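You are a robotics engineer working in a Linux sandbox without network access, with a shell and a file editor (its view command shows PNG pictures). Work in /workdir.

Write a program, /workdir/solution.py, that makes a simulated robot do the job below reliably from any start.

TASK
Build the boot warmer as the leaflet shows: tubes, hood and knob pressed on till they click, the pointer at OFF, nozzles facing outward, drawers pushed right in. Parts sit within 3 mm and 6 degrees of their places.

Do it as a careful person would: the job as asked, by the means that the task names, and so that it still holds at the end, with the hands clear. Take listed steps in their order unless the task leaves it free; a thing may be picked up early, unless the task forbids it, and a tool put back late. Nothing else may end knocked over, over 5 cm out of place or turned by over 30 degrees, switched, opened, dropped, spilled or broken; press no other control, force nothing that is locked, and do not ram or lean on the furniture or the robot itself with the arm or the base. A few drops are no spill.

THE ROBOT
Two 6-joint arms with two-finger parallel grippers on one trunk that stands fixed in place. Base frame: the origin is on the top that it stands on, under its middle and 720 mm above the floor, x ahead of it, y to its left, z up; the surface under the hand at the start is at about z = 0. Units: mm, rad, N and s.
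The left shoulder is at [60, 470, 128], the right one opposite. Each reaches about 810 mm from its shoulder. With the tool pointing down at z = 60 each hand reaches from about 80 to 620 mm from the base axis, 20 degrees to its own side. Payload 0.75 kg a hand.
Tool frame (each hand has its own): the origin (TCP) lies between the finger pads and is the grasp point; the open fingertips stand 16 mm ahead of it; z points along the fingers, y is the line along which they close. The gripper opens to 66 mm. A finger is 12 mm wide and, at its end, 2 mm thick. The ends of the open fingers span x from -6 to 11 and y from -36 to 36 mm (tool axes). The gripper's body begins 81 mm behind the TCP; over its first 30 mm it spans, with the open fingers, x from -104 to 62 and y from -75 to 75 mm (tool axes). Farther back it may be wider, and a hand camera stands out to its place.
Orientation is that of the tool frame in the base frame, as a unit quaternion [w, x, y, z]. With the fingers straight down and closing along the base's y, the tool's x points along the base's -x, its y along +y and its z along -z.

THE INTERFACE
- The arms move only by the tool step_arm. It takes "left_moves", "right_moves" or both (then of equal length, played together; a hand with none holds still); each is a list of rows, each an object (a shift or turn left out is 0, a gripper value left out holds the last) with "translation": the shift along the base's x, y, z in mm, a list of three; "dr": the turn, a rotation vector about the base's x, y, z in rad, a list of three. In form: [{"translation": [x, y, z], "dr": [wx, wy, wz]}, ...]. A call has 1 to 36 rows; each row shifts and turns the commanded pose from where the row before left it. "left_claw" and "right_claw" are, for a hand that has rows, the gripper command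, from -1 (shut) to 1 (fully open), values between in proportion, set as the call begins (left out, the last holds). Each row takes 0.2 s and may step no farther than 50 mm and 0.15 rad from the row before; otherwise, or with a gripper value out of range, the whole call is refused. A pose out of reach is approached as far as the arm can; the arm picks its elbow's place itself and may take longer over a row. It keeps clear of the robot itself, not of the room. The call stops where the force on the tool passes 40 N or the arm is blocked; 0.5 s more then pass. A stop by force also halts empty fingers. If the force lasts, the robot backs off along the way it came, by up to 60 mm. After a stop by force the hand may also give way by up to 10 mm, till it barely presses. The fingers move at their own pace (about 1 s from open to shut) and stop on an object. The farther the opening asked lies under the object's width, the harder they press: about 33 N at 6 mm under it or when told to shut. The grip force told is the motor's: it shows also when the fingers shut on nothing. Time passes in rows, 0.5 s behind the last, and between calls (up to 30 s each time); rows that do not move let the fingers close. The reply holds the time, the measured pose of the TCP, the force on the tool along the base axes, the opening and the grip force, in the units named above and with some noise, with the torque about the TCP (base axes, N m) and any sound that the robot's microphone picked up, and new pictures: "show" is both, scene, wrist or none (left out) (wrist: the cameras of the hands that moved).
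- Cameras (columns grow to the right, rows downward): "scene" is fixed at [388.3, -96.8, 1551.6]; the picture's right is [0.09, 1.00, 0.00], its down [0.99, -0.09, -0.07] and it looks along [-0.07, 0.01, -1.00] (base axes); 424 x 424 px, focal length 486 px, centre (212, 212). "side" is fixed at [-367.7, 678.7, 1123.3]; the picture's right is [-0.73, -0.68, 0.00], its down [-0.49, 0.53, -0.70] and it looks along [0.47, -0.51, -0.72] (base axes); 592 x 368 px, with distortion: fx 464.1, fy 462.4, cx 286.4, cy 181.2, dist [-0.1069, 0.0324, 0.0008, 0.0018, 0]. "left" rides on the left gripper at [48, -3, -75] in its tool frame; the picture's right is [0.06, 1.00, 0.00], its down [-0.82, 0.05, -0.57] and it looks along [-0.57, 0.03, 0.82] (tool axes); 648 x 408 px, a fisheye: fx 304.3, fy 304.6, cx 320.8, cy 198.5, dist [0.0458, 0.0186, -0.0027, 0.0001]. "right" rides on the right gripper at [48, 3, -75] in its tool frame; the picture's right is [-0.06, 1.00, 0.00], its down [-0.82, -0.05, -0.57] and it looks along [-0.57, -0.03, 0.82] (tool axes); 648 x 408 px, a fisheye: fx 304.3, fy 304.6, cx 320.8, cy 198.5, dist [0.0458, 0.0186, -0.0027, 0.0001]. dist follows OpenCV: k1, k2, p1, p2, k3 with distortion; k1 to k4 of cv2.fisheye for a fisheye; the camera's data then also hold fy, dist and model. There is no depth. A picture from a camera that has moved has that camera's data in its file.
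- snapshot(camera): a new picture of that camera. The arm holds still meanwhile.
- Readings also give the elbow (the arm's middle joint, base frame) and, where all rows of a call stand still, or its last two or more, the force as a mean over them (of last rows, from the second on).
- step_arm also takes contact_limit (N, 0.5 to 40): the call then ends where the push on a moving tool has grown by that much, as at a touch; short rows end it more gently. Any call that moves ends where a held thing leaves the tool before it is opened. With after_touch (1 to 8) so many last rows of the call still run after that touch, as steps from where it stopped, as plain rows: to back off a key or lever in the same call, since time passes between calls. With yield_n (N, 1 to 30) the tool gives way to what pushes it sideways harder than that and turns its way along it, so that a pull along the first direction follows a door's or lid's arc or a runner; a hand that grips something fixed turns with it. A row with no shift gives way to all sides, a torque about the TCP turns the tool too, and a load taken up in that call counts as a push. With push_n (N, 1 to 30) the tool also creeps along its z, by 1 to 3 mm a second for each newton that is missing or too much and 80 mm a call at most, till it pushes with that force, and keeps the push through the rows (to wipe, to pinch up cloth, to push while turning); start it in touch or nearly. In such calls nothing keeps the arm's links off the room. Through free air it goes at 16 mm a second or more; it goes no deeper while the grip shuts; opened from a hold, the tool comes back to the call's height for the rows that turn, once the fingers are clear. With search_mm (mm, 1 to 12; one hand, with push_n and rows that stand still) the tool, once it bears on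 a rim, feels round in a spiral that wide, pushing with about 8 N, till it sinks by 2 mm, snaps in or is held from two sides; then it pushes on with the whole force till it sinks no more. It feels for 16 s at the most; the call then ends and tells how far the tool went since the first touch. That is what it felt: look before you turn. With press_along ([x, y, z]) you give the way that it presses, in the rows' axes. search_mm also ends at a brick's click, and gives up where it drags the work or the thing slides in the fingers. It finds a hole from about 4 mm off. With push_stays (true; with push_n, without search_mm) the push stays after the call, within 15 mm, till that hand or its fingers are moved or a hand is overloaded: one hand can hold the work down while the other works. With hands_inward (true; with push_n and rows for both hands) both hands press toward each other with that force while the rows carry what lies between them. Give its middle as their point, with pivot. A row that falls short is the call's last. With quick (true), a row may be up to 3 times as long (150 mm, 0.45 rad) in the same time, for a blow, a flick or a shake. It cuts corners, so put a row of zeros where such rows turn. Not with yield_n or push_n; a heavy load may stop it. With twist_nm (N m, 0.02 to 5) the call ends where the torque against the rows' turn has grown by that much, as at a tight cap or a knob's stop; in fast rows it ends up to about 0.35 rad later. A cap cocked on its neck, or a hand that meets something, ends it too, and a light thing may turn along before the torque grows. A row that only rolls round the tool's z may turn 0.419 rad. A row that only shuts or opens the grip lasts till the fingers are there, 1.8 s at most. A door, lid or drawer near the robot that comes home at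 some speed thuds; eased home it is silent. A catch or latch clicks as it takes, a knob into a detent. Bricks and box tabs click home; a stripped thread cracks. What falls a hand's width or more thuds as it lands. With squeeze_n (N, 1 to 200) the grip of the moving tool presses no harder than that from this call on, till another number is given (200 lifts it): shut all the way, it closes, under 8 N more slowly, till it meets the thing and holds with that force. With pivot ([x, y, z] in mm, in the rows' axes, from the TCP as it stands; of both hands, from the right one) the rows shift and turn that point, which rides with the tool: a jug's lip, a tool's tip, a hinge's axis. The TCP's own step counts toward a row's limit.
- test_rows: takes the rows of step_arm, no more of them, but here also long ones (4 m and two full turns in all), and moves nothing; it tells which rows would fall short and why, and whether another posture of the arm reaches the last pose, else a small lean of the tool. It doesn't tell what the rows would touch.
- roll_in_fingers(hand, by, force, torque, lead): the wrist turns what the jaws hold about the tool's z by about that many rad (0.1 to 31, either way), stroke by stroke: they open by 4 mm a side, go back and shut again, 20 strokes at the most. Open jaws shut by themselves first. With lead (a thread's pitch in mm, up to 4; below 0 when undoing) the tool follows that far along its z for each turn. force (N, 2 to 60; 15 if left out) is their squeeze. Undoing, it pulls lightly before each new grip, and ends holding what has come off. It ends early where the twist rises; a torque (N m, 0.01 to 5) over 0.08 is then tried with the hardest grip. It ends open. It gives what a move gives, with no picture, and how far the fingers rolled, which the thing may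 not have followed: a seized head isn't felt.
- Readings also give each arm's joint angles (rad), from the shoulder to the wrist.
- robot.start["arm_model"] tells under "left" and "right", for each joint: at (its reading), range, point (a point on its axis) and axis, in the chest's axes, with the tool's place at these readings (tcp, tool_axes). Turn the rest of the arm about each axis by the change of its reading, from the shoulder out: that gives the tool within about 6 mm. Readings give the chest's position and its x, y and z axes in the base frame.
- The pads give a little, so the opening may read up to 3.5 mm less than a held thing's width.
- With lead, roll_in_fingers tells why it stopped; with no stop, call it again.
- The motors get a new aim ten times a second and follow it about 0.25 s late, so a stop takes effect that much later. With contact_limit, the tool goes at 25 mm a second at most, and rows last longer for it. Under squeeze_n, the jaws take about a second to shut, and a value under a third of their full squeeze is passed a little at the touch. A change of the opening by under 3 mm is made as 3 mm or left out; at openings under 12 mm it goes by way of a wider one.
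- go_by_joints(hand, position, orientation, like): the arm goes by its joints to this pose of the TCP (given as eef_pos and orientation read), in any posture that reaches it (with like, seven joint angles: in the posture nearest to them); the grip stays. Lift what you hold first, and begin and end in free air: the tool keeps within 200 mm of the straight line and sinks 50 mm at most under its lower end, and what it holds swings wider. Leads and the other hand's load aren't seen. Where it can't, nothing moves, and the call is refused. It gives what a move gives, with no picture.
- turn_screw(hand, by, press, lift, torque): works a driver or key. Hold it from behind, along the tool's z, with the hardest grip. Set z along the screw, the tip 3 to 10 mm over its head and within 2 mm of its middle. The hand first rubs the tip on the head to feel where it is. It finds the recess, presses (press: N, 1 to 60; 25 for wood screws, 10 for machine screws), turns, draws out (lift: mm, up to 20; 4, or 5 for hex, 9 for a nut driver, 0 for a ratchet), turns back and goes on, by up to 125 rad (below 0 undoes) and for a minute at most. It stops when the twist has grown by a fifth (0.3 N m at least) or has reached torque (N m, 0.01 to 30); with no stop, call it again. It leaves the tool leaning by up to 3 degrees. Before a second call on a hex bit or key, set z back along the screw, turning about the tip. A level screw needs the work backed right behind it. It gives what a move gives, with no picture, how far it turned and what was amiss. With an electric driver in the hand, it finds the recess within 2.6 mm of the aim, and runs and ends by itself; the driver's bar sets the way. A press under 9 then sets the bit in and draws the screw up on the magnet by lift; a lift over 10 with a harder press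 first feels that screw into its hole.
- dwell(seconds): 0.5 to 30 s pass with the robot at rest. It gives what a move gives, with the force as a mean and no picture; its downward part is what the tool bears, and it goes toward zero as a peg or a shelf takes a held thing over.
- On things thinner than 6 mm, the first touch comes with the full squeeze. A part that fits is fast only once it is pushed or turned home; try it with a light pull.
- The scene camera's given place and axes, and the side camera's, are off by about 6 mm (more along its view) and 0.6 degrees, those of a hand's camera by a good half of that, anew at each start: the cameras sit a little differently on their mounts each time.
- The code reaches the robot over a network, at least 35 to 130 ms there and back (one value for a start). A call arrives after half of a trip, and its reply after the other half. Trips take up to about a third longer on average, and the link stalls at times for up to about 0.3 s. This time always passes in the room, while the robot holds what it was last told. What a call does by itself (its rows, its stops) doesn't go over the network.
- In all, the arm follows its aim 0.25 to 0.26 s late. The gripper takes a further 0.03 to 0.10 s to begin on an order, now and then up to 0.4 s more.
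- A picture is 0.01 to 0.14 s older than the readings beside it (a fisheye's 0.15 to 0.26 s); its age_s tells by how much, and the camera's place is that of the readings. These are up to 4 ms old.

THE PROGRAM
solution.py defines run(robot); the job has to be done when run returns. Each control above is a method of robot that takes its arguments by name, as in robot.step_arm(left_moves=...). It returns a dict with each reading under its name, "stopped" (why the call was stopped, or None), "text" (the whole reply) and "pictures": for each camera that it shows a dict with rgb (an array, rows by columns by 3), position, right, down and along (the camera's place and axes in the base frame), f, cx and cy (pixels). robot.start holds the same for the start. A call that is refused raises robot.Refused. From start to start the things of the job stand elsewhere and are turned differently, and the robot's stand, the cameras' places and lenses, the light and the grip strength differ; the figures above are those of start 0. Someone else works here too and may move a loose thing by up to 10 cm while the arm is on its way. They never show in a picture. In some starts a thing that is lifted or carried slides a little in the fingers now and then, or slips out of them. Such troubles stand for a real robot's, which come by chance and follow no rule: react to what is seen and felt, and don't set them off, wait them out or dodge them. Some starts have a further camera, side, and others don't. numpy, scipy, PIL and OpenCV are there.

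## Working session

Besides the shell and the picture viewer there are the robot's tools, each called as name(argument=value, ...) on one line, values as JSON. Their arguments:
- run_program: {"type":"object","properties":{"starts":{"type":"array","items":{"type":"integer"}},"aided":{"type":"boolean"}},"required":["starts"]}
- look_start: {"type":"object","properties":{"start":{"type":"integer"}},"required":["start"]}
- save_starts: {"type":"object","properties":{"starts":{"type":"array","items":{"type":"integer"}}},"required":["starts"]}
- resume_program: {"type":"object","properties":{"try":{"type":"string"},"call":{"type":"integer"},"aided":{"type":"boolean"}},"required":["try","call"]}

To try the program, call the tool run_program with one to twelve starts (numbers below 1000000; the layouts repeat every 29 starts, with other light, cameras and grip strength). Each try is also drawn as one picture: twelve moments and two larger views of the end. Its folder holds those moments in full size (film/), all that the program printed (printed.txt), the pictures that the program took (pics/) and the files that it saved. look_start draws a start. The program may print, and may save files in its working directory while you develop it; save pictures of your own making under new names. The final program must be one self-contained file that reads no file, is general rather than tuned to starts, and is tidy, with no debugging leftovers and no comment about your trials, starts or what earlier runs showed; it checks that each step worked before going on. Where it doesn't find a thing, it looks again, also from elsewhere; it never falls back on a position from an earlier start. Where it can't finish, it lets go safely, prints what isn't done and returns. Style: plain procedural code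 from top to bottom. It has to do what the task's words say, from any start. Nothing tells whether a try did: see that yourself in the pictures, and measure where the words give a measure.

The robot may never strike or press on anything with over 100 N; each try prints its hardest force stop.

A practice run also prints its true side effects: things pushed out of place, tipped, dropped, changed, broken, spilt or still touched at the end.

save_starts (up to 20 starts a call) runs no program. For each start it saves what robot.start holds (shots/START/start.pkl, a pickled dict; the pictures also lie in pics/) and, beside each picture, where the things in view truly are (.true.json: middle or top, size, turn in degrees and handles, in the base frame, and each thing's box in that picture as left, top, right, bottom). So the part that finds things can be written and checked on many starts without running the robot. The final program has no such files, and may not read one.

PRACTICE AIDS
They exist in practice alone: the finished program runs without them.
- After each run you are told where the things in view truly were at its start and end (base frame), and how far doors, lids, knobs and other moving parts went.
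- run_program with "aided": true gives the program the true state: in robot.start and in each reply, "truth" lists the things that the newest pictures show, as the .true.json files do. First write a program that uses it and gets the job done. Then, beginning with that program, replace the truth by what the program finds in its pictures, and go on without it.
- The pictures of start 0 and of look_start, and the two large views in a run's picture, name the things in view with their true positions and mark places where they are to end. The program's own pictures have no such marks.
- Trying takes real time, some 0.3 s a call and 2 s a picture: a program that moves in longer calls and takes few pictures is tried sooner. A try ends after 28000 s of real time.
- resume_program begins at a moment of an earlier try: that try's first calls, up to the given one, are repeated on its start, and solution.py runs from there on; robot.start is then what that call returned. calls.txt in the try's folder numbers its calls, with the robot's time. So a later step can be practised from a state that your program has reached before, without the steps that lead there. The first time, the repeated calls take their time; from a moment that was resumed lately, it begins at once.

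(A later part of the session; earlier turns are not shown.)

```bash
cd /workdir && cat src/90_main.py src/40_things.py dev/logged.py dev/build.sh
```

```text
# ---------------------------------------------------------------- the job

def fill(work, seats):
    """Does one step of the leaflet."""
    kind, patience = seats[0].kind, 10 + 5 * len(seats)
    while patience > 0:
        patience -= 1
        free = [seat for seat in seats if not seat.part]
        crooked = [seat for seat in seats if seat.part and seat.misfit > 0.8 and seat.mended < 3]
        parts = [part for part in work.parts if part.kind is kind and not part.seat]
        leg = None
        try:
            if crooked:
                crooked[0].mended += 1
                leg = regrip(work, crooked[0])
            elif not free:
                return
            elif parts:
                leg = choose(work, parts, free)
            else:
                patience -= 4
                search_bench(work, [kind])
                continue
            note("== #%d t=%.0f" % (work.robot.n, work.robot.last["time"]), leg.part.kind.name, leg.arm.hand, "cost %.1f" % leg.cost, "grip", leg.grip, "from", apply(leg.part.T, leg.part.kind.middle), "to", "MEND" if crooked else "seat" if leg.end.place.seat else "holder" if leg.end.place.holder else "flat", leg.end.place.T[:3, 3])  #D
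            checkpoint(work)  #D
            carry(work, leg)
        except Trouble as trouble:
            print(f"{(leg.part.kind if leg else kind).name}: {trouble}; trying again")
            note("!! TROUBLE #%d" % work.robot.n, trouble)  #D
            with suppress(Trouble):
                if leg:
                    recover(work, leg)
                elif parts and not crooked:
                    patience -= 3
                    review(work, around(parts[0].T[:3, 3], 150), 7)
            if any(arm.held for arm in work.arms.values()):
                break
    raise Trouble(f"the {kind.name} could not be fitted")


def wind_up(work):
    """Lets go of what is held, draws the arms back and tells what is not done."""
    for arm in work.arms.values():
        with suppress(Trouble):
            if is_holding(arm):
                set_down(work, arm)
            arm.held = None
            if work.mast is not None:
                park(work, arm)
    for seat in work.seats:
        if not seat.part or seat.misfit > 1:
            print(f"not done: a {seat.kind.name} is {'not in its exact place' if seat.part else 'not fitted'}")


def run(robot):
    robot = Logged(robot)  #D
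    steps = leaflet_steps()
    work = Record(robot=robot, arms={}, parts=[], seats=[seat for seats in steps for seat in seats], failures=[], clicks=0,
                  board=np.eye(4), base=np.eye(4), mast=None, unseen_height=175, dice=np.random.default_rng(0))
    robot.work = work  #D
    try:
        restore(work) or (set_up(work), take_stock(work))  #D
        #F set_up(work)
        #F take_stock(work)
        for seats in steps:
            fill(work, seats)
        note("== #%d inspect" % work.robot.n)  #D
        checkpoint(work)  #D
        inspect(work, [seat for seat in work.seats if seat.kind in (DRAWER, KNOB, NOZZLE)])
        for seats in steps:
            fill(work, seats)
    except Trouble as trouble:
        print(trouble)
        note("!! GAVE UP", trouble)  #D
    except Exception:  #D
        note("!! CRASH", traceback.format_exc())  #D
    wind_up(work)
    finish(work)  #D


# ---------------------------------------------------------------- the things

BOARD_TOP, BASE_TOP, WELL_TOP, HOLDER_TOP, SPIGOT = 9.0, 79.0, 83.0, 27.0, 16.0
SOCKETS = grid([43, -43], [95, -95])
SLOTS = [3.0, 41.0]
SPINDLE = np.array([-46.0, 0])
HOOD_ENTERED = 2.8
NOZZLE_HOLDERS = grid([78], [215, 295, -215, -295])
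TUBE_HOLDERS = grid([105, 30], [385, -385])
SPINS = about(2, np.arange(24) * 15 * DEG)


def board_skins():
    skins = [block([-145, -420, 0], [145, 420, BOARD_TOP], "wood")]
    for places, outer, inner in ((NOZZLE_HOLDERS, 18.1, 13.15), (TUBE_HOLDERS, 18.8, 13.9)):
        profile = [(outer, BOARD_TOP), (outer, HOLDER_TOP), (inner, HOLDER_TOP), (inner, BOARD_TOP + 0.5)]
        skins += [lathe(profile, "wood", at, 16) for at in places]
    return skins


def base_skins():
    return [loft([rectangle(80, 130, z, corner=15) for z in (BOARD_TOP, BASE_TOP - 0.4)], "dark"),
            lathe([(3, BASE_TOP), (3, 89)], "dark", SPINDLE, 8), block([-14, -25.5, BASE_TOP], [58, 25.5, WELL_TOP], "dark"),
            *[patch([circle(radius, BASE_TOP, at) for radius in (19.5, 14)], ["dark", "ring", "black"]) for at in SOCKETS]]


def tube_shape(length):
    profile = [(11.55, -SPIGOT), (13.15, -13.5), (13.15, 0), (18.8, 0), (18.8, 5), (15.5, 5), (15.5, length),
               (13.05, length), (13.05, length - 30)]
    return shape(lathe(profile, ["dark"] * 8 + ["black"] * 2))


def bend(t):
    """The pose and the radii of a section through a nozzle's bend, from t = 0 at the collar to t = 1 at the outlet."""
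    knots = np.array([[0, 0, 13.4], [0, 0, 35.05], [20.4, 0, 43.5], [45.35, 0, 48.05]])
    radii = np.array([[15.77, 15.77, 0], [14.51, 13.85, 0], [14.84, 14.41, 0], [11.54, 11.95, 0]])
    blend = np.array([(1 - t) ** 3, 3 * t * (1 - t) ** 2, 3 * t * t * (1 - t), t ** 3])
    heading = np.array([(1 - t) ** 2, 2 * t * (1 - t), t * t]) @ np.diff(knots, axis=0)
    return frame(blend @ knots, heading, Y), blend @ radii


def nozzle_shape():
    """A spigot and a collar along z, and a bend that opens toward x."""
    rings = [circle(*step) for step in [(10.8, -15.85), (12.65, -13), (12.65, 0), (16.35, 0), (16.35, 13.4)]]
    rings += [apply(T, circle(1, 0) * radii) for T, radii in map(bend, np.linspace(0, 1, 11))]
    rings.append(0.85 * rings[-1] + 0.15 * rings[-1].mean(0))
    return shape(loft(rings, ["orange"] * len(rings) + ["black"]))


def drawer_shape():
    """A tray with its front plate and handle toward x."""
    tray = [rectangle(34.7 - wall, 28.7 - wall, z, (-13.35, 0)) for wall, z in [(0, 0.75), (0, 17.8), (3.2, 17.8), (3.2, 4.3)]]
    return shape(loft(tray, "blue"), block([21.35, -32.6, 0.1], [25.05, 32.6, 25.2], "blue"),
                 block([24.6, -6.65, 1.45], [48.7, 6.65, 24.9], "blue"))


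def hood_shape():
    shell = [rectangle(28.6 - wall, 38.9 - wall, z) for wall, z in [(2.5, 28), (2.5, 0), (0, 0), (0, 31.1)]]
    vents = [patch([rectangle(19.8, 1.97, 31.15, (0, 7.87 * (k - 3.5)))], ["grey", "black"]) for k in range(8)]
    return shape(loft(shell, "grey"), *vents)


def knob_shape():
    """The pointer lies along x."""
    return shape(lathe([(14.73, 0), (14.73, 15.9), (12.73, 17.9)], "red"),
                 patch([rectangle(6.84, 1.46, 17.95, (7.28, 0))], ["red", "white"]))


def cartridge_shape():
    faces = [frame([0, 10.05 * side, 23.75], side * Y, Z) for side in (1, -1)]
    return shape(loft([rectangle(21, 8, 0), rectangle(23, 10, 2), rectangle(23, 10, 44)], "white"),
                 *[patch([rectangle(18.5, 14.3, 0)], ["white", "black"], face) for face in faces])


def grips(point, across, width, leans, cost=0.0, turns=SPINS[:1], depth=9):
    """Tool poses that pinch a point of a part this far behind the fingertips, from above it or leaning by so many degrees."""
    found = []
    for turn in turns:
        for lean in leans:
            for side in (1, -1):
                T = turn @ frame(point, rot(across * lean * DEG) @ -Z, side * across) @ pose([-3, 0, depth - 15])
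                x, _, z = invert(T)[:3, 3] - [48, 0, -75]
                out_of_sight = ramp(np.arctan2(x, z), -0.12, 0.05)
                found.append(Record(T=T, width=width, cost=cost + (angle(T[:3, 2], -Z) / (90 * DEG)) ** 2 + 2 * out_of_sight))
    return found


def make_kind(name, model, paint, alike, stands, lies, holds, slips=()):
    """Describes a kind of part.

    alike lists the turns that leave it the same, and slips the moves that leave it nearly so. stands are the directions
    that point up when it is put down safely, lies those that can point up otherwise, and holds the ways to grip it.
    """
    points, faces = scatter(model, 3)
    corners, tree = model.quads.reshape(-1, 3), cKDTree(scatter(model, 1.5)[0])
    holds = [hold for hold in holds if all(
        tree.query(apply(hold.T, group), distance_upper_bound=room)[0].min() > room
        for group, room in ((hand_points(hold.width + 5.5), 1.6), (BODY_POINTS, 12)))]
    return Record(name=name, model=model, paint=paint, alike=alike, slips=slips, stands=unit(np.array(stands)),
                  rests=unit(np.array([*stands, *lies])), points=points, normals=model.normals[faces], few=scatter(model, 7)[0],
                  hull=corners[ConvexHull(corners).vertices], middle=(corners.min(0) + corners.max(0)) / 2,
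                  grips=np.array([hold.T for hold in holds]), widths=np.array([hold.width for hold in holds]),
                  costs=np.array([hold.cost for hold in holds]))


def tube_kind(name, length):
    holds = [hold for z in np.arange(length - 12, 25, -13)
             for hold in grips(z * Z, Y, 31, [0, 15, 30, 45, 55, 65, 75, 90], z / 200)]
    holds += [hold for z in np.arange(length - 15, 25, -20) for hold in grips(z * Z, Y, 31, [65, 78, 90], z / 200 + 0.8, depth=4.5)]
    return make_kind(name, tube_shape(length), "dark", SPINS, [X + 3.3 / length * Z], [Z], holds)


def nozzle_grips():
    holds = grips(np.array([2.0, 0, 24]), Y, 29.5, [-30, -15, 0, 15, 30])
    for depth, extra in ((9, 0), (4.5, 0.8)):
        holds += grips(10.5 * Z, Y, 32.7, [30, 45, 60, 75, 90, 105], 0.3 + extra, SPINS, depth)
        for t, cost in ((0.2, 0.2), (0.45, 0.4), (0.7, 0.9)):
            T, radii = bend(t)
            holds += grips(np.zeros(3), Y, radii.sum(), [30, 45, 60, 75, 90, 110, 130], cost + extra, T @ SPINS[::2], depth)
    return holds


def seat(kind, place, yaw, out, price=0.0):
    """A part's place on the base, which it leaves by the shift out; of two seats, the one with the lower price comes first."""
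    return Record(kind=kind, T=pose(place, yaw * DEG * Z), out=out, price=price, clicks=kind in (HOOD, KNOB, *TUBES),
                  part=None, misfit=0, mended=0)


def leaflet_steps():
    """The seats that each step of the leaflet fills."""
    return [[seat(DRAWER, [0, 108.65 * side, 17.2], 90 * side, 69.5 * side * Y) for side in (1, -1)],
            [seat(CARTRIDGE, [x, 0, 59], 90, 24 * Z) for x in SLOTS],
            [seat(HOOD, [22, 0, BASE_TOP], 90, 24 * Z)],
            [seat(KNOB, [*SPINDLE, 79.5], 90, 10 * Z)],
            [seat(LONG_TUBE, [*at, BASE_TOP], 0, SPIGOT * Z) for at in SOCKETS[:2]],
            [seat(SHORT_TUBE, [*at, BASE_TOP], 0, SPIGOT * Z) for at in SOCKETS[2:]],
            [seat(NOZZLE, [x, y, BASE_TOP + (140 if x > 0 else 80)], 90 * np.sign(y), SPIGOT * Z, 0.4 * (x > 0)) for x, y in SOCKETS]]


BOARD, BASE, FIXTURE = shape(*board_skins()), shape(*base_skins()), shape(*board_skins(), *base_skins())
FIXTURE_POINTS = scatter(FIXTURE, 12)[0]
EVERY_WAY = np.arange(-165, 181, 15)
LONG_TUBE, SHORT_TUBE = TUBES = tube_kind("long tube", 140), tube_kind("short tube", 80)
NOZZLE = make_kind("nozzle", nozzle_shape(), "orange", SPINS[:1], [[x, y * side, z] for x, y, z in ((-0.1, 1, 0), (0.6, 0.68, -0.41)) for side in (1, -1)],
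                   [Z, 0.5 * Z - 0.87 * X],
                   nozzle_grips(), [pose(48 * X, turn * Y) @ pose(-48 * X) for turn in (0.15, -0.15)])
DRAWER = make_kind("drawer", drawer_shape(), "blue", SPINS[:1], [Z], [-Z], grips(np.array([38.0, 0, 14]), Y, 13.3, EVERY_WAY))
HOOD = make_kind("hood", hood_shape(), "grey", SPINS[::12], [Z, Y], [-Z, X],
                 [hold for y in (0, 14, -14) for hold in grips(np.array([0, y, 20.0]), X, 57.2, EVERY_WAY, abs(y) / 30)],
                 [pose(7.87 * Y), pose(-7.87 * Y)])
KNOB = make_kind("knob", knob_shape(), "red", SPINS[:1], [Z], [-Z, X],
                 grips(12.5 * Z, Y, 29.5, [0, 15, 30], 0, SPINS) + grips(12.5 * Z, Y, 29.5, [0, 15, 30, 45], 0.3, SPINS, 6))
CARTRIDGE = make_kind("cartridge", cartridge_shape(), "white", SPINS[::12], [Z, Y], [X, -Z],
                      grips(36 * Z, Y, 20, EVERY_WAY) + grips(36 * Z, X, 46, EVERY_WAY, 0.3)
                      + [hold for z in (37, 23, 10) for side in (1, -1)
                         for hold in grips([0, -4 * side, z], X, 46, side * EVERY_WAY[12:20], 0.4 + (37 - z) / 30)], [pose(z * Z, np.pi * Y) for z in (44, 47.5)])
KINDS = [(NOZZLE, 4), (DRAWER, 2), (KNOB, 1), (LONG_TUBE, 2), (SHORT_TUBE, 2), (HOOD, 1), (CARTRIDGE, 2)]


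import pickle,time,traceback,os,glob
np.set_printoptions(precision=1,suppress=True,linewidth=200)
STATE={}
def note(*a):
    open('out.txt','a').write(' '.join(map(str,a))+'\n')
def six(T): return untwist(T)*[57.3,57.3,57.3,1,1,1]
def off(kind,T):
    r=STATE['robot']; ts=r.truth; w=r.work
    B=[t for t in r.truth0 if 'board' in t['name']]
    if not B: return ''
    c=apply(T,kind.middle)+[*B[0]['centre'][:2],0]
    ts=[t for t in ts if kind.name.split()[-1] in t['name'] and kind.name.split()[0] in t['name']]
    if not ts: return 'truth?'
    t=min(ts,key=lambda t:norm(t['centre']-c)); return 'err%s yaw %.0f/%.0f tilt %.0f/%.0f'%(c-t['centre'],np.degrees(np.arctan2(T[1,0],T[0,0])),t['yaw'],np.degrees(np.arccos(np.clip(T[2,2],-1,1))),t['tilt'])
def keep(view,what,T):
    r=STATE['robot']; name=getattr(what,'name',None) or ('board' if what is BOARD else 'base')
    pickle.dump(dict(n=r.n,name=name,T=T,camera=view.camera,tool=view.tool,opening=view.opening,lens=view.lens,jpg=cv2.imencode('.png',np.clip(view.colour*170,0,255).astype(np.uint8))[1] if False else None,
        pic=r.pics,truth=r.truth,base=r.work.base,parts=[(p.kind.name,p.T) for p in r.work.parts]),open('keep.pkl','ab'))
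KN={k.name:k for k,n in KINDS}
def checkpoint(work):
    d=dict(n=work.robot.n,time=work.robot.last['time'],arms={h:dict(vars(a),held=None) for h,a in work.arms.items()},parts=[(p.kind.name,p.T,p.met,work.seats.index(p.seat) if p.seat else None) for p in work.parts],
        rest={k:getattr(work,k) for k in ('board','base','mast','unseen_height','failures')},truth0=work.robot.truth0,q=[work.robot.last[h+'_eef_pos'] for h in SIDE])
    pickle.dump(d,open('check.pkl','ab'))
def loads(f):
    f=open(f,'rb')
    while True:
        try: yield pickle.load(f)
        except EOFError: return
def restore(work):
    st=work.robot.start
    if st['time']<1: return False
    best=None
    for f in sorted(glob.glob('/workdir/runs/*/check.pkl')):
        for d in loads(f):
            e=abs(d['time']-st['time'])+np.abs(np.array(d['q'])-[st[h+'_eef_pos'] for h in SIDE]).sum()
            if best is None or e<=best[0]: best=e,d,f
    e,d,f=best; note('restored',f,d['n'],e)
    work.arms={h:Record(**a) for h,a in d['arms'].items()}; vars(work).update(d['rest']); work.robot.truth0=d['truth0']; work.robot.n=d['n']
    for n,T,met,k in d['parts']:
        p=Record(kind=KN[n],T=T,met=met,seat=None if k is None else work.seats[k]); work.parts.append(p)
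        if p.seat: p.seat.part=p
    take_readings(work,st); return True
def finish(work):
    r=work.robot; note('END #%d t=%.0f cpu=%.0f'%(r.n,r.last['time'],time.process_time()),[s.kind.name for s in work.seats if not s.part])
    pickle.dump(r.log,open('log.pkl','wb'))
class Logged:
    def __init__(s,robot):
        s.robot=robot; s.start=robot.start; s.Refused=robot.Refused; s.log=[]; s.n=0; s.last=robot.start; s.pics=0; s.truth=s.truth0=robot.start.get('truth',[]); STATE['robot']=s
    def __getattr__(s,name):
        def f(**k):
            r=getattr(s.robot,name)(**k); s.n+=1; r2=dict(r)
            if 'time' in r: s.last=r
            if r.get('pictures'): s.pics+=1; s.truth=r.get('truth',[])
            if not s.truth0 or not any('board' in t['name'] for t in s.truth0): s.truth0=s.truth
            r2['pictures']={c:dict(p,rgb=None) for c,p in r.get('pictures',{}).items()}
            s.log.append((name,k,r2))
            extra=[l for l in r['text'].split('\n') if not l.startswith(('left','right','time','chest','stop','hardest','taken','scene','side','pictures')) and l.strip()]
            if extra or r['stopped']: note('   #%d'%s.n,r['stopped'],str(extra)[:200])
            return r
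        return f
cd /workdir; cat src/*.py dev/logged.py "$@" > solution.py; python3 -m py_compile solution.py
```

```bash
cd /workdir && cat src/70_plan.py src/35_hand.py
```

```text
# ---------------------------------------------------------------- planning

LIFT, HOVER, CLEARING = 45 * Z, 22, 3.5


def berth(T, out, leaving=False, seat=None, holder=False):
    """A pose that a part leaves or reaches by the shift out: where it lies, a seat on the base, a holder or a flat place."""
    return Record(T=T, out=out, way=out + HOVER * unit(out) * (not leaving), leaving=leaving, seat=seat, holder=holder)


def in_the_way(part, place, cloud):
    """The loose parts that lie on a part as it leaves a berth, or too near its way as it arrives."""
    points = apply(place.T, part.kind.few) + np.multiply.outer([0, 0.15, 0.3, 0.5, 0.75, 1], place.way)[:, None]
    distances, numbers = nearest(cloud, points, 7)
    if place.leaving:
        numbers *= ((points - cloud.tree.data[numbers]) * cloud.normals[numbers]).sum(-1) < -0.8 * np.maximum(distances, 3.5)
    owners = cloud.owners[numbers[numbers > 0]]
    return {other for other in set(owners) if not other.seat and (owners == other).sum() > 3 * place.leaving}


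def stance(work, arm, part, place, cloud, pinned, wanted):
    """The ways of an arm to hold a part at a berth; their costs are too low until check_stance has seen them."""
    tools, blockers = place.T @ part.kind.alike[:, None] @ part.kind.grips, in_the_way(part, place, cloud)
    able = (tools[..., 2, 2] < 0.2) & wanted
    corners = apply(tools[able], BODY_CORNERS).astype(np.float32)
    clear = np.minimum(support_gap(work, corners), room_gap(work, corners)).min(1, initial=99) > 8
    able[able] = clear
    some, qs, plain = tools[able], np.zeros((5, *able.shape, 6)), np.full(able.shape, np.inf)
    reached = solve(arm, np.array([some, some @ pose(-30 * Z), some @ pose(-60 * Z), pose(place.way / 2) @ some, pose(place.way) @ some]))
    cost = strain(reached).max(0) + 0.3 * (1 + some[:, 2, 2]) + CLEARING * len(blockers)
    cost[np.abs(reached - reached[0]).max((0, 2)) > 0.8] = np.inf
    if not blockers.isdisjoint(pinned):
        cost += 3 * CLEARING if place.leaving else np.inf
    for hand, middle, tool in work.failures:
        if hand == arm.hand and norm(middle - apply(place.T, part.kind.middle)) < 25:
            cost += 2.5 * ramp(norm((some - tool)[:, :3, :3].reshape(-1, 9)), 1.0, 0.3)
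    qs[:, able], plain[able] = reached, cost
    cost = plain.copy()
    cost[able] += CLEARING * nearest(cloud, corners[clear], 5)[1].any(1) * (not blockers)
    return Record(arm=arm, place=place, tools=tools, qs=qs, plain=plain, cost=cost, blockers=blockers - set(pinned), checked={})


def check_stance(work, spot, turn, grip, width, cloud, pinned):
    """Finds how tight one way of holding is, which parts stand in its way, and the fingers' best opening for it."""
    def tightness(qs, opening):
        fixed, loose, owners = gaps(work, spot.arm, qs, opening, cloud)
        cost, blockers = 1.8 * ramp(fixed.min(), 7, -1) ** 3 if fixed.min() > 0 else np.inf, set(spot.blockers)
        cost += 2 * ramp(leaflet_gap(apply(spot.tools[turn, grip], hand_points(opening))).min(), 3, -14)
        for other in set(owners[loose < 9]) - blockers:
            room = np.where(owners == other, loose, 100)
            price = 1.5 * ramp(room.min(), 9, 1) ** 3 + 0.2 * (room < 2).sum(1).max()
            if room[:, len(FINGER_POINTS):].min() < 0 or (other.seat and room.min() < 1.3) or price > 8:
                price = np.inf
            if price > CLEARING and not other.seat and other not in pinned:
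                price = CLEARING
                blockers.add(other)
            cost += price
        return Record(cost=cost, blockers=blockers, opening=opening)

    qs = spot.qs[:, turn, grip]
    found = carrying = tightness(qs[[0, 3, 4]], width)
    if carrying.cost < np.inf:
        found = tightness(qs[:3], min(width + 22, 66))
        for more, price in ((14, 0.3), (9, 0.9)):
            if found.cost > price and width + more < 65:
                narrow = tightness(qs[:3], width + more)
                narrow.cost += price
                found = min(found, narrow, key=lambda found: found.cost)
        found.blockers |= carrying.blockers
    spot.cost[turn, grip] = spot.plain[turn, grip] + max(carrying.cost, found.cost)
    spot.checked[turn, grip] = found


def cheapest(work, options, clouds, pinned, limit):
    """The first leg of the cheapest option under the limit; an option is a price, a part and a pair of stances for each leg."""
    def best_grip(part, leg):
        total = part.kind.costs + leg[0].cost.min(0) + leg[1].cost.min(0)
        return total.argmin(), total.min()

    bounds = np.zeros(len(options))
    while options and bounds.min() < limit:
        chosen = bounds.argmin()
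        price, part, legs = options[chosen]
        picks = [best_grip(part, leg) for leg in legs]
        total = price + sum(cost for _, cost in picks)
        if total > bounds[chosen]:
            bounds[chosen] = total
            continue
        ways = [(spot, spot.cost[:, grip].argmin(), grip) for leg, (grip, _) in zip(legs, picks) for spot in leg]
        unchecked = [way for way in ways if way[1:] not in way[0].checked]
        if not unchecked:
            start, end = (Record(place=spot.place, turn=part.kind.alike[turn], tool=spot.tools[turn, grip], **vars(spot.checked[turn, grip]))
                          for spot, turn, grip in ways[:2])
            return Record(cost=total, part=part, arm=ways[0][0].arm, grip=ways[0][2], start=start, end=end)
        spot, turn, grip = unchecked[0]
        check_stance(work, spot, turn, grip, part.kind.widths[grip], clouds[part], pinned)
    return None


def holder_berths(work, kind):
    """Poses in which a part can stand in a free holder; a nozzle can also stand in a built tube."""
    places = np.vstack([TUBE_HOLDERS, NOZZLE_HOLDERS]) if kind is NOZZLE else TUBE_HOLDERS if kind in TUBES else []
    mouths = [work.board @ pose([*at, HOLDER_TOP]) for at in places]
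    if kind is NOZZLE and all(seat.part for seat in work.seats if seat.kind in TUBES):
        mouths += [work.base @ seat.T for seat in work.seats if seat.kind is NOZZLE]
    return [berth(mouth @ turn, SPIGOT * Z, holder=True) for mouth in mouths for turn in (SPINS[::2] if kind is NOZZLE else SPINS[:1])
            if all(norm(part.T[:3, 3] - mouth[:3, 3]) > 8 for part in work.parts)]


def flat_berths(work, part, cloud, keep_free):
    """Poses in which a part can rest, turned any way, at a few roomy places on the board or the table."""
    reach = np.ptp(part.kind.hull, axis=0).max() / 2 + 3
    spots = grid(np.arange(-260, 101, 12), np.arange(-520, 521, 12), [25.0])
    fixture = apply(work.board, FIXTURE_POINTS[FIXTURE_POINTS[:, 2] > 15])
    room = cKDTree(np.vstack([fixture, cloud.tree.data[::5], keep_free])[:, :2]).query(spots[:, :2])[0]
    room = np.minimum(room, room_gap(work, spots) - 20) - reach
    over_edge = (np.abs(apply(invert(work.board), spots)[:, :2]) - [145, 420]).max(1)
    found = []
    for arm in work.arms.values():
        score = np.minimum(room, 45) - 0.15 * np.abs(norm(spots[:, :2] - arm.stand[:2, 3]) - 350) - 0.03 * norm(spots - part.T[:3, 3])
        score[(room < 6) | (np.abs(over_edge) < reach)] = -np.inf
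        for _ in range(2):
            best = score.argmax()
            if score[best] > -np.inf:
                at = pose([*spots[best, :2], BOARD_TOP * (over_edge[best] < 0)])
                found += [berth(at @ turn @ resting(part.kind, up), 0.1 * Z) for up in part.kind.stands for turn in SPINS[::2]]
            score[norm(spots - spots[best]) < 120] = -np.inf
    return found


def seat_berth(work, seat):
    return berth(work.base @ seat.T, work.base[:3, :3] @ seat.out, seat=seat)


def regrip(work, seat):
    """The leg that grips a part where it sits on its seat, to set it right."""
    part, goal, cloud = seat.part, seat_berth(work, seat), part_cloud(work, [seat.part])
    places = [berth(T, 0.1 * Z, leaving=True) for T in (part.T, goal.T)]
    options = [(0, part, [[stance(work, arm, part, place, cloud, work.parts, True) for place in places]]) for arm in work.arms.values()]
    leg = cheapest(work, options, {part: cloud}, work.parts, 30)
    if not leg:
        raise NoWay("there is no way to grip it on its seat")
    leg.end.place, leg.end.turn = goal, max(part.kind.alike, key=lambda turn: np.trace(invert(goal.T @ turn)[:3, :3] @ (part.T @ leg.start.turn)[:3, :3]))
    return leg


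def way_out(work, arm):
    """The end of a leg that takes the held part, as it lies in the fingers, to a holder or a flat place; or None."""
    part, cloud = arm.held, part_cloud(work, [arm.held])
    held = Record(kind=Record(**{**vars(part.kind), "grips": invert(part.in_hand)[None], "widths": [part.width], "costs": np.zeros(1)}))
    places = holder_berths(work, part.kind) + flat_berths(work, part, cloud, np.zeros((1, 3)))
    spots = [stance(work, arm, held, place, cloud, work.parts, True) for place in places if norm(place.T[:2, 3] - arm.stand[:2, 3]) < 720]
    leg = cheapest(work, [(1 - spot.place.T[2, 2], held, [(spot, spot)]) for spot in spots], {held: cloud}, work.parts, 30)
    return leg and leg.end


def choose(work, parts, seats, pinned=(), needed=()):
    """The next leg on the cheapest way of one of the parts to one of the seats.

    If other parts stand in that way, it is the leg that clears one of them away; pinned parts have to stay.
    A part that is being cleared away goes to a holder or a flat place, away from the needed points.
    """
    def stances(part, places, partners=None):
        made = []
        for arm in work.arms.values():
            wanted = np.any([spot.cost.min(0) < np.inf for spot in partners if spot.arm is arm], 0) if partners else True
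            made += [stance(work, arm, part, place, clouds[part], pinned, wanted) for place in places
                     if np.any(wanted) and norm(place.T[:2, 3] - arm.stand[:2, 3]) < 720]
        return [spot for spot in made if spot.cost.min() < np.inf]

    def legs(starts, ends):
        return [(a, b) for a in starts for b in ends if a.arm is b.arm]

    lanes = [apply(work.base @ pose(share * seat.out) @ seat.T, DRAWER.few) for seat in work.seats for share in (0.5, 1.3, 2)
             if seat.kind is DRAWER and not seat.part and parts[0].kind is not DRAWER]
    keep_free = cKDTree(np.vstack([np.zeros(3), *needed, *lanes]))
    clouds = {part: part_cloud(work, [part]) for part in parts}
    starts = {part: stances(part, [berth(part.T, LIFT, leaving=True)]) for part in parts}
    goals = [seat_berth(work, seat) for seat in seats]
    ends = {part: stances(part, [goal for goal in goals if goal.seat.kind is part.kind]) for part in parts}
    options = [(leg[1].place.seat.price, part, [leg]) for part in parts for leg in legs(starts[part], ends[part]) if not needed]
    best = cheapest(work, options, clouds, pinned, 30)
    for price, flat in ((2.0, False), (4.0 if parts[0].kind in (NOZZLE, *TUBES) else 2.0, True)):
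        if best and best.cost < price + 1.2:
            break
        options = []
        for part in [part for part in parts if starts[part]]:
            for place in flat_berths(work, part, clouds[part], keep_free.data) if flat else holder_berths(work, part.kind):
                if keep_free.query(apply(place.T, part.kind.few))[0].min() > 12:
                    stops = stances(part, [place], starts[part] + ends[part])
                    for first in legs(starts[part], stops):
                        options.append((price + 9 + work.dice.random() - place.T[2, 2], part, [first]))
                        options += [(price + last[1].place.seat.price, part, [first, last]) for last in legs(stops, ends[part])]
        best = cheapest(work, options, clouds, pinned, best.cost if best else 30) or best
    if not best:
        raise NoWay(f"there is no way to move the {parts[0].kind.name}")
    blockers = best.start.blockers | best.end.blockers
    if not blockers:
        return best
    hand = np.vstack([hand_points(60)[::8], BODY_POINTS[::3], apply(invert(best.part.kind.grips[best.grip]), best.part.kind.few)])
    swept = [apply(pose(share * end.place.way) @ end.tool, hand) for end in (best.start, best.end) for share in (0, 1)]
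    highest = max(blockers, key=lambda other: apply(other.T, other.kind.middle)[2])
    try:
        return choose(work, [highest], [seat for seat in work.seats if not seat.part], [*pinned, best.part], [*needed, *swept])
    except NoWay:
        return choose(work, parts, seats, [*pinned, highest], needed)


# ---------------------------------------------------------------- the hand

def finger_shape(side, sections):
    """A shut finger, from sections that give z, the span along x and the span along y."""
    return shape(loft([rectangle((x1 - x0) / 2, (y1 - y0) / 2, z, ((x0 + x1) / 2, side * (y0 + y1) / 2))
                       for z, x0, x1, y0, y1 in sections], "dark"))


def body_shape():
    """The hand behind its fingers: rail, camera, camera block and wrist."""
    boxes = [([-12, -75, -100], [38, 75, -74]), ([38, -12, -96], [63, 12, -71]), ([-112, -22, -131], [-68, 22, -89]),
             ([-68, -20, -130], [-12, 20, -100]), ([-42, -25, -130], [22, 25, -100])]
    return shape(*[block(low, high, "dark") for low, high in boxes])


def finger_points(side):
    near, far = scatter(FINGERS[side], 3)[0], scatter(FINGERS[side], 8)[0]
    return np.vstack([near[near[:, 2] > -14], far[far[:, 2] <= -14]])


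FINGER = [(-76, -15, 32, 7, 25.6), (-54, -26, 33, 6.2, 25.6), (-47, -24, 31.5, 5.8, 25.6), (-38, -20.5, 21, 5.2, 24.5),
          (-26.2, -16.2, 16.75, 4.06, 20.66), (15.05, -1.25, 8.75, -0.1, 1.6)]
PINCH = np.array([3.0, 0, 6])
FINGERS = {side: finger_shape(side, FINGER) for side in (1, -1)}
BODY_POINTS, BODY_CORNERS = scatter(body_shape(), 11)[0], np.unique(body_shape().quads.reshape(-1, 3), axis=0)
FINGER_POINTS = np.vstack([finger_points(1), finger_points(-1)])
FOREARM_POINTS, WRIST_POINTS = np.outer(np.arange(0, 301, 30), Z), np.outer([0, 25, 50], Z)


def hand_points(opening):
    return FINGER_POINTS + np.outer(np.where(np.arange(len(FINGER_POINTS)) < len(FINGER_POINTS) / 2, 0.5, -0.5) * opening, Y)
```

```bash
cd /workdir && cat src/65_find.py
```

```text
# ---------------------------------------------------------------- finding the parts

CELL, CLEAR_FIT, PALE = 4.0, 0.53, ("white", "grey")


def uncovered(view, covers):
    """A mask of the pixels that neither the fingers nor these shapes cover."""
    mask = cv2.circle(np.zeros(view.colour.shape[:2], np.uint8), (int(view.lens["cx"]), int(view.lens["cy"])), 350, 1, -1)
    for model, T in [*view.covers, *covers]:
        quads = apply(invert(view.camera) @ T, model.quads)
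        quads = quads[quads[..., 2].min(1) > 0]
        rims = np.linspace(quads, np.roll(quads, -1, 1), 4, endpoint=False, axis=2).reshape(-1, 16, 3)
        for rim in np.round(project(view.lens, rims)).astype(np.int32):
            cv2.fillConvexPoly(mask, rim, 0)
    return cv2.erode(mask, np.ones((7, 7)), borderValue=0)


def cue(paint, view):
    """Where a picture speaks for a part of this paint.

    Pale parts stand out from the table only by their edges; for them, the phase holds twice the heading of a level edge.
    """
    soft = cv2.GaussianBlur(view.colour, (0, 0), 0.8)
    match = paint_match(paint, soft)
    if paint not in PALE:
        return np.dstack([match, 0 * match])
    light = np.log(soft[..., 2] + 0.15)
    tangents = np.dstack([cv2.Sobel(light, -1, 0, 1), -cv2.Sobel(light, -1, 1, 0)])
    strength = ramp(norm(tangents), 0.08, 0.45) * cv2.dilate(match, np.ones((5, 5)))
    at, field = strength > 0, np.zeros(strength.shape, np.complex64)
    pixels = np.argwhere(at)[:, ::-1]
    planes = np.cross(rays(view.lens, pixels), rays(view.lens, pixels + unit(tangents[at]))) @ view.camera[:3, :3].T
    field[at] = -strength[at] * np.exp(2j * np.arctan2(planes[:, 1], planes[:, 0]))
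    return cv2.GaussianBlur(np.dstack([field.real, field.imag]), (0, 0), 1.5)


def gather_votes(paint, views, covers, low, high):
    """For each cell of a box, the mean cue of the views that see it."""
    axes = [np.arange(a, b, CELL, dtype=np.float32) for a, b in zip(low, high)]
    cells, total = grid(*axes), 0
    for view in views:
        lines = apply(invert(view.camera).astype(np.float32), cells)
        layers = (np.dstack([cue(paint, view), np.ones(view.colour.shape[:2])]) * uncovered(view, covers)[..., None]).astype(np.float32)
        total = total + sample(layers, project(view.lens, lines)) * ramp(norm(lines), 650, 300)[:, None]
    return ((total[:, 0] + 1j * total[:, 1]) / (total[:, 2] + 0.5)).astype(np.complex64).reshape([len(axis) for axis in axes])


def turn_between(kind, a, b):
    """The least angle between two poses of a part, given the turns that leave it the same."""
    traces = np.einsum("ij,kij->k", a[:3, :3], (b @ kind.alike)[:, :3, :3])
    return np.arccos(np.clip((traces.max() - 1) / 2, -1, 1))


def resting(kind, up):
    """The pose of a part that rests on the plane z = 0 with this direction up, and its middle over the origin."""
    T = invert(frame(np.zeros(3), up, Y if abs(up[1]) < 0.9 else X))
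    T[:3, 3] = -np.r_[apply(T, kind.middle)[:2], apply(T, kind.hull)[:, 2].min()]
    return T


def stencil(kind, T):
    """Points and weights that sum up the votes for a part at T: its top's edges, or its inside against its surroundings."""
    def some(values):
        return values[np.random.default_rng(0).permutation(len(values))[:60]]

    if kind.paint in PALE:
        ends = apply(T, kind.model.ends[kind.model.sharp | kind.model.printed])
        ends = ends[(ends[..., 2].min(1) > ends[..., 2].max() - 3) & (norm(ends[:, 1] - ends[:, 0]) > 10)]
        marks = some(np.array([[*point, np.arctan2(*(b - a)[1::-1])] for a, b in ends for point in np.linspace(a, b, int(norm(b - a) / 2))]))
        return marks[:, :3], np.exp(-2j * marks[:, 3]) / len(marks)
    points, normals = apply(T, kind.points), kind.normals @ T[:3, :3].T
    within, around = some((points - 3 * normals)[normals[:, 2] > -0.3]), (points + 7 * normals)[np.abs(normals[:, 2]) < 0.8]
    around = some(around[(cKDTree(points).query(around)[0] > 6) & (around[:, 2] > 0.4 * points[:, 2].max())])
    return np.vstack([within, around]), np.r_[np.full(len(within), 1 / len(within)), np.full(len(around), -0.8 / len(around))]


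def could_lie(work, kind, T, slack):
    """Whether a part at T rests on something and stays out of all else, if T may be off by slack."""
    points = apply(T, kind.points)
    support, others = support_gap(work, points), nearest(part_cloud(work), points, 15)[0]
    fixed = np.minimum(support, np.minimum(room_gap(work, points) + 8, BENCH_END - points[:, 1]))
    return (fixed < -slack).mean() < 0.06 and (others < 2.5).mean() < 0.15 and min(support.min(), others.min()) < slack


def guesses(work, kind, votes, low, count):
    """Resting poses of a part that match the votes, in up to count groups of one place each, the best first."""
    places = grid(*[low[k] + CELL * np.arange(votes.shape[k]) for k in (0, 1)], [low[2] + 20.0])
    free = (room_gap(work, places) > -8) & (support_gap(work, places + 15 * Z) > 0)
    most = np.abs(votes[..., 3:]).max(2)
    promise = (cv2.GaussianBlur(most, (0, 0), 3) - 0.7 * cv2.GaussianBlur(most, (0, 0), 10)).ravel() * free
    likely = np.argsort(-promise)[:3500 if kind.paint in (*PALE, "dark") else 1000]
    places = (places[likely, None] + np.outer([-20, -16, -12, -8, 0, 8], Z)).reshape(-1, 3)
    padded, found = np.pad(votes, 30), []
    strides = np.array(padded.strides) // padded.itemsize
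    cells = (np.round((places - low) / CELL).astype(int) + 30) @ strides
    for up in kind.rests:
        rest = resting(kind, up)
        points, weights = stencil(kind, rest)
        for yaw in np.arange(0, 360, 10) * DEG:
            turned = about(2, yaw) @ rest
            if (yaw and turn_between(kind, rest, turned) < 0.15) or (yaw > 3.1 and len(kind.alike) == 2 and abs(up[2]) == 1):
                continue
            offsets = np.round(apply(about(2, yaw), points) / CELL).astype(int) @ strides
            phase = np.exp(-2j * yaw) if kind.paint in PALE else 1
            scores = ((weights * phase).astype(np.complex64) @ padded.take(cells + offsets[:, None])).real
            scores *= 1 - 0.008 * np.maximum(places[:, 2] - low[2] - 12, 0)
            for _ in range(6):
                best = scores.argmax()
                found.append(Record(score=scores[best], at=places[best], T=pose(places[best]) @ turned))
                scores[norm(places[:, :2] - places[best, :2]) < 25] = 0
    groups = []
    for guess in sorted(found, key=lambda guess: -guess.score):
        near = next((group for group in groups if norm(group[0].at[:2] - guess.at[:2]) < 35), None)
        if not near:
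            if len(groups) < count and guess.score > (0.1 if kind.paint in PALE else 0.25) and could_lie(work, kind, guess.T, 9):
                groups.append([guess])
        elif len(near) < (2 if kind in TUBES else 5) and guess.score > 0.7 * near[0].score:
            if all(turn_between(kind, guess.T, other.T) > 0.7 for other in near):
                if kind not in TUBES or abs(guess.T[:3, 2] @ near[0].T[:3, 2]) < 0.8:
                    near.append(guess)
    return groups


def covers_near(work, place, but=None):
    """The base and the parts that may hide something at this place."""
    return [(BASE, work.base)] + [(part.kind.model, part.T) for part in work.parts
                                  if part is not but and norm(part.T[:2, 3] - place[:2]) < 200]


def aim_pointer(T, views):
    """Turns a knob's pose so that its pointer lies on the white mark, or faces down if there is none to be seen."""
    T = T if T[2, 2] > 0 else T @ pose(17.9 * Z, np.pi * X)
    turns = T @ about(2, np.arange(120) * 3 * DEG)
    points, whiteness = apply(turns, grid(np.arange(3, 13), [-0.7, 0.7], [17.9])), 0
    for view in views:
        colours = sample(view.colour, project(view.lens, apply(invert(view.camera), points)))
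        whiteness = whiteness + (colours[..., 1] / (colours[..., 0] + 0.1)).mean(1) * paint_match("red", colours).mean()
    return turns[whiteness.argmax()] if whiteness.max() > 1.15 * np.median(whiteness) else T @ pose(17.9 * Z, np.pi * X)


def slide_tube(kind, T, views, covers, reach, flips=(0,)):
    """Slides a tube along its axis, maybe also end for end, to where its flange and its ends meet edges."""
    shifts, tries = np.outer(np.arange(-reach, reach + 1, 1.5), Z), []
    masks = [uncovered(view, covers) for view in views]
    for flip in flips:
        start, scores = T @ pose(kind.middle, flip * X) @ pose(-kind.middle), np.zeros(len(shifts))
        for view, mask in zip(views, masks):
            line = outline(kind.model, start, Record(**{**vars(view), "covers": []}), 4)
            if len(line.points):
                pixels = project(view.lens, apply(invert(view.camera) @ start, line.points + shifts[:, None]))
                line = Record(**{key: np.concatenate([value] * len(shifts)) for key, value in vars(line).items()})
                line.pixels = pixels.reshape(-1, 2)
                offset, clear = find_edges(view, line, 1.5)
                scores += ((clear * np.exp(-0.4 * offset ** 2) - 0.3).reshape(len(shifts), -1) * sample(mask, pixels)).sum(1)
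        tries.append((scores.max(), start @ pose(shifts[scores.argmax()])))
    return max(tries, key=lambda tried: tried[0])[1]


def likeliest(fits, margin):
    """The first of the fits, unless another gains more by this share of its edges' length."""
    return max(fits, key=lambda found: found.gain + margin * (fits[0].length + 200) * (found is fits[0]))


def fit_part(kind, T, views, covers, spread, reaches):
    """Fits a part to the views, also from the poses that are easily mistaken for the one found."""
    def from_pose(start):
        return fit(kind.model, start, views, spread, reaches, pose(apply(start, kind.middle)), covers)

    found = from_pose(T)
    found = likeliest([found, *[from_pose(found.T @ slip) for slip in kind.slips]], 0.03)
    found.kind, found.views = kind, len(views)
    return found


def measure(work, kind, T, views, but=None, rough=True, most=6):
    """Fits a part that lies about at T to the views that show it best."""
    middle = apply(T, kind.middle)
    covers = covers_near(work, middle, but)
    shown = [len(outline(kind.model, T, view, 12, covers[:1]).points) for view in views]
    views = [views[k] for k in np.argsort(shown)[::-1][:most] if shown[k] > 0.2 * max(shown)]
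    if rough:
        T = fit(kind.model, T, views, [0.15] * 3 + [6] * 3, (10, 7, 5, 3), pose(middle), covers, 6).T
    if kind in TUBES:
        T = slide_tube(kind, T, views, covers, *((36, (0, np.pi)) if rough else (9,)))
    if kind is KNOB and views:
        T = aim_pointer(T, views)
    if most < 6:
        return fit(kind.model, T, views, [0.05] * 3 + [2.5] * 3, (2.5, 1.5), pose(apply(T, kind.middle)), covers, 5)
    return fit_part(kind, T, views, covers, [0.05] * 3 + [2.5] * 3, (4, 2.5, 1.5))


def measure_again(work, part, views):
    """Fits a known part to new views, searching more widely if it fits poorly where it was."""
    found = measure(work, part.kind, part.T, views, part, rough=False)
    return found if found.met > 0.6 else likeliest([found, measure(work, part.kind, part.T, views, part)], 0.06)


def level(T):
    return pose([*T[:2, 3], 0], rotvec(T[:3, :3]) * Z)


def fit_support(work, model, T, views, near, covers):
    """The pose of the base or the board as the views see it around a place; None if it is not there."""
    found = fit(model, T, views, [0.006] * 3 + [3] * 3, (12, 8, 5, 3, 2, 1.5), pose(near), covers)
    note("   support %.2f" % found.met, found.length, found.moved * [57, 57, 57, 1, 1, 1])  #D
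    keep(views[-1], model, found.T)  #D
    return T if found.length < 300 else found.T if found.met > 0.3 else None


def sight_board(work, views, near):
    seen = fit_support(work, BOARD, work.board, views, near, covers_near(work, near))
    if seen is not None:
        work.board = level(seen)
    return seen


def sight_base(work, views, near, start=None):
    """Measures the base with the tubes that stand on it, and moves the built parts along in the record."""
    tubes = [part for part in work.parts if part.seat and part.kind in TUBES]
    model = shape(*BASE.skins, *[(apply(part.seat.T, rings), paints) for part in tubes for rings, paints in part.kind.model.skins])
    covers = [(part.kind.model, part.T) for part in work.parts if part not in tubes and norm(part.T[:2, 3] - near[:2]) < 260]
    seen = fit_support(work, model, work.base if start is None else start, views, near, covers)
    if seen is not None:
        for part in [part for part in work.parts if part.seat]:
            part.T = level(seen) @ invert(work.base) @ part.T
        work.base = level(seen)
    return seen


def sight_fixtures(work, views):
    """Follows the base and the board if they have been moved."""
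    before = work.base
    if sight_base(work, views, work.base[:3, 3] + BASE_TOP * Z) is None:
        starts = [match_landmarks(view, np.eye(4), [(0, 1), (0, 1), (0.6, 0.04)], [(130, 6.5), (130, 6.5), (0, 1)], False) for view in views]
        sight_base(work, views, work.base[:3, 3] + BASE_TOP * Z, max(starts, key=lambda start: start[1])[0])
    if sight_board(work, views, work.board[:3, 3]) is None:
        work.board = work.base @ invert(before) @ work.board
        sight_board(work, views, work.board[:3, 3])


def add_part(work, found):
    """Takes a fitted part into the record, if it is clear enough and has room there."""
    if found.met > 0.36 and found.views > 1 and could_lie(work, found.kind, found.T, 4):
        work.parts.append(Record(kind=found.kind, T=found.T, met=found.met, seat=None))


def spot_parts(work, kinds, views, corners, floor=0):
    """Adds the parts of these kinds that the views show between two corners of the bench, and are not known yet."""
    low, high = np.column_stack([corners, [floor, floor + 30]])
    for paint in dict.fromkeys(kind.paint for kind in kinds):
        alike = [kind for kind in kinds if kind.paint == paint]
        covers = [(part.kind.model, part.T) for part in work.parts] + [(BASE, work.base)] * (paint == "dark")
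        votes, fits = gather_votes(paint, views, covers, low, high + np.ptp(alike[0].hull, axis=0).max() * Z), []
        for kind in alike:
            for group in guesses(work, kind, votes, low, 4):
                best = max((measure(work, kind, guess.T, views, most=4) for guess in group), key=lambda found: found.met)
                if best.met > 0.28:
                    fits.append(measure(work, kind, best.T, views, rough=best.met < 0.55))
        for found in sorted(fits, key=lambda found: (0.3 - found.met) * len(found.kind.points)):
            note("   spot", found.kind.name, "%.2f" % found.met, apply(found.T, found.kind.middle))  #D
            add_part(work, found)


def lacking(work):
    """Forgets the least clear parts of kinds of which too many were found; returns the kinds of which too few were."""
    for kind, count in KINDS:
        for part in sorted((part for part in work.parts if part.kind is kind), key=lambda part: (not part.seat, -part.met))[count:]:
            work.parts.remove(part)
    return [kind for kind, count in KINDS if sum(part.kind is kind for part in work.parts) < count]


def review(work, corners, count):
    """Looks anew between two corners of the bench: measures the parts there, forgets those that are gone and seeks the lacking."""
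    arm = work.arms["left" if corners[:, 1].sum() > 0 else "right"]
    views, doubtful = list(tour(work, arm, bench_spots(work, *corners), count, (210, 320))), []
    if not views:
        return lacking(work)
    sight_fixtures(work, views)
    for part in [part for part in work.parts if not part.seat]:
        middle = apply(part.T, part.kind.middle)[:2]
        if (middle > corners[0]).all() and (middle < corners[1]).all():
            found = measure(work, part.kind, part.T, views, part)
            note("   again", part.kind.name, "%.2f" % found.met, found.length, apply(found.T, found.kind.middle) - apply(part.T, part.kind.middle))  #D
            part.T, part.met = found.T, found.met
            if found.met < CLEAR_FIT:
                work.parts.remove(part)
                doubtful.append(found)
    spot_parts(work, lacking(work), views, corners + [[-40], [40]])
    if (corners[0] < [80, 130]).all() and (corners[1] > [-80, -130]).all():
        spot_parts(work, [kind for kind in lacking(work) if kind not in TUBES], views, [[-100, -150], [100, 150]], BASE_TOP - BOARD_TOP)
    for found in doubtful:
        add_part(work, found)
    return lacking(work)


def around(place, reach):
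    return np.clip(place[:2] + [[-reach], [reach]], HALVES["right"][0], HALVES["left"][1])


def search_bench(work, kinds):
    """Reviews the halves of the bench in turn while parts of these kinds are lacking."""
    for corners in HALVES.values():
        if set(kinds) & set(lacking(work)):
            review(work, corners, 12)


def take_stock(work):
    """Calibrates the arms and finds the parts."""
    for arm in work.arms.values():
        spot_parts(work, [kind for kind, _ in KINDS], calibrate(work, arm), HALVES[arm.hand])
    work.unseen_height = -100
    lacking(work)
    for part in [part for part in work.parts if part.met < CLEAR_FIT]:
        review(work, around(apply(part.T, part.kind.middle), 90), 5)
    search_bench(work, lacking(work))
```

resume_program(try="015_start11", call=263, aided=true)

```text
start 11: the program ran to its end; ended at 1118 s after 357 calls; force stops 0; side effects: none; picture: runs/018_start11/film.png
truly, at the start (base frame, mm): orange nozzle middle [499.0, 179.0, 20.0], turned 142.0 degrees; orange nozzle middle [481.0, -247.0, 21.0], turned -44.0 degrees; orange nozzle middle [436.0, 259.0, 24.0], turned -140.0 degrees; orange nozzle middle [486.0, -338.0, 20.0], turned -85.0 degrees; white filter cartridge middle [213.0, 243.0, 31.0], turned 149.0 degrees; blue drip drawer middle [249.0, 136.0, 22.0], turned 176.0 degrees; white filter cartridge middle [254.0, -474.0, 31.0], turned -138.0 degrees; blue drip drawer middle [220.0, -305.0, 22.0], turned 127.0 degrees; long air tube middle [450.0, 310.0, 89.0], turned -90.0 degrees; long air tube middle [450.0, -460.0, 89.0], turned -90.0 degrees; short air tube middle [375.0, 310.0, 59.0], turned -90.0 degrees; short air tube middle [373.0, -570.0, 18.0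], turned 83.0 degrees; grey filter hood middle [270.0, 355.0, 23.0], turned 95.0 degrees; red timer knob middle [127.0, -333.0, 9.0], turned -41.0 degrees; boot warmer base middle [345.0, -75.0, 49.0], turned -90.0 degrees; leaflet middle [619.0, 310.0, 133.0], turned -90.0 degrees
truly, at the end (base frame, mm): orange nozzle middle [302.0, 35.0, 181.0], turned 90.0 degrees; orange nozzle middle [388.0, -186.0, 241.0], turned -90.0 degrees; orange nozzle middle [388.0, 36.0, 241.0], turned 90.0 degrees; orange nozzle middle [302.0, -187.0, 181.0], turned -90.0 degrees; white filter cartridge middle [386.0, -76.0, 81.0], turned 90.0 degrees; blue drip drawer middle [346.0, 34.0, 29.0], turned 90.0 degrees; white filter cartridge middle [348.0, -75.0, 81.0], turned -90.0 degrees; blue drip drawer middle [346.0, -184.0, 29.0], turned -90.0 degrees; long air tube middle [388.0, 20.0, 141.0], turned -114.0 degrees; long air tube middle [388.0, -170.0, 141.0], turned -91.0 degrees; short air tube middle [302.0, 20.0, 111.0], turned 92.0 degrees; short air tube middle [302.0, -170.0, 111.0], turned -55.0 degrees; grey filter hood middle [367.0, -75.0, 95.0], turned -90.0 degrees; red timer knob middle [299.0, -75.0, 88.0], turned -89.0 degrees; leaflet middle [622.0, 310.0, 133.0], turned -89.0 degrees; leaflet middle [619.0, -460.0, 133.0], turned -90.0 degrees
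```

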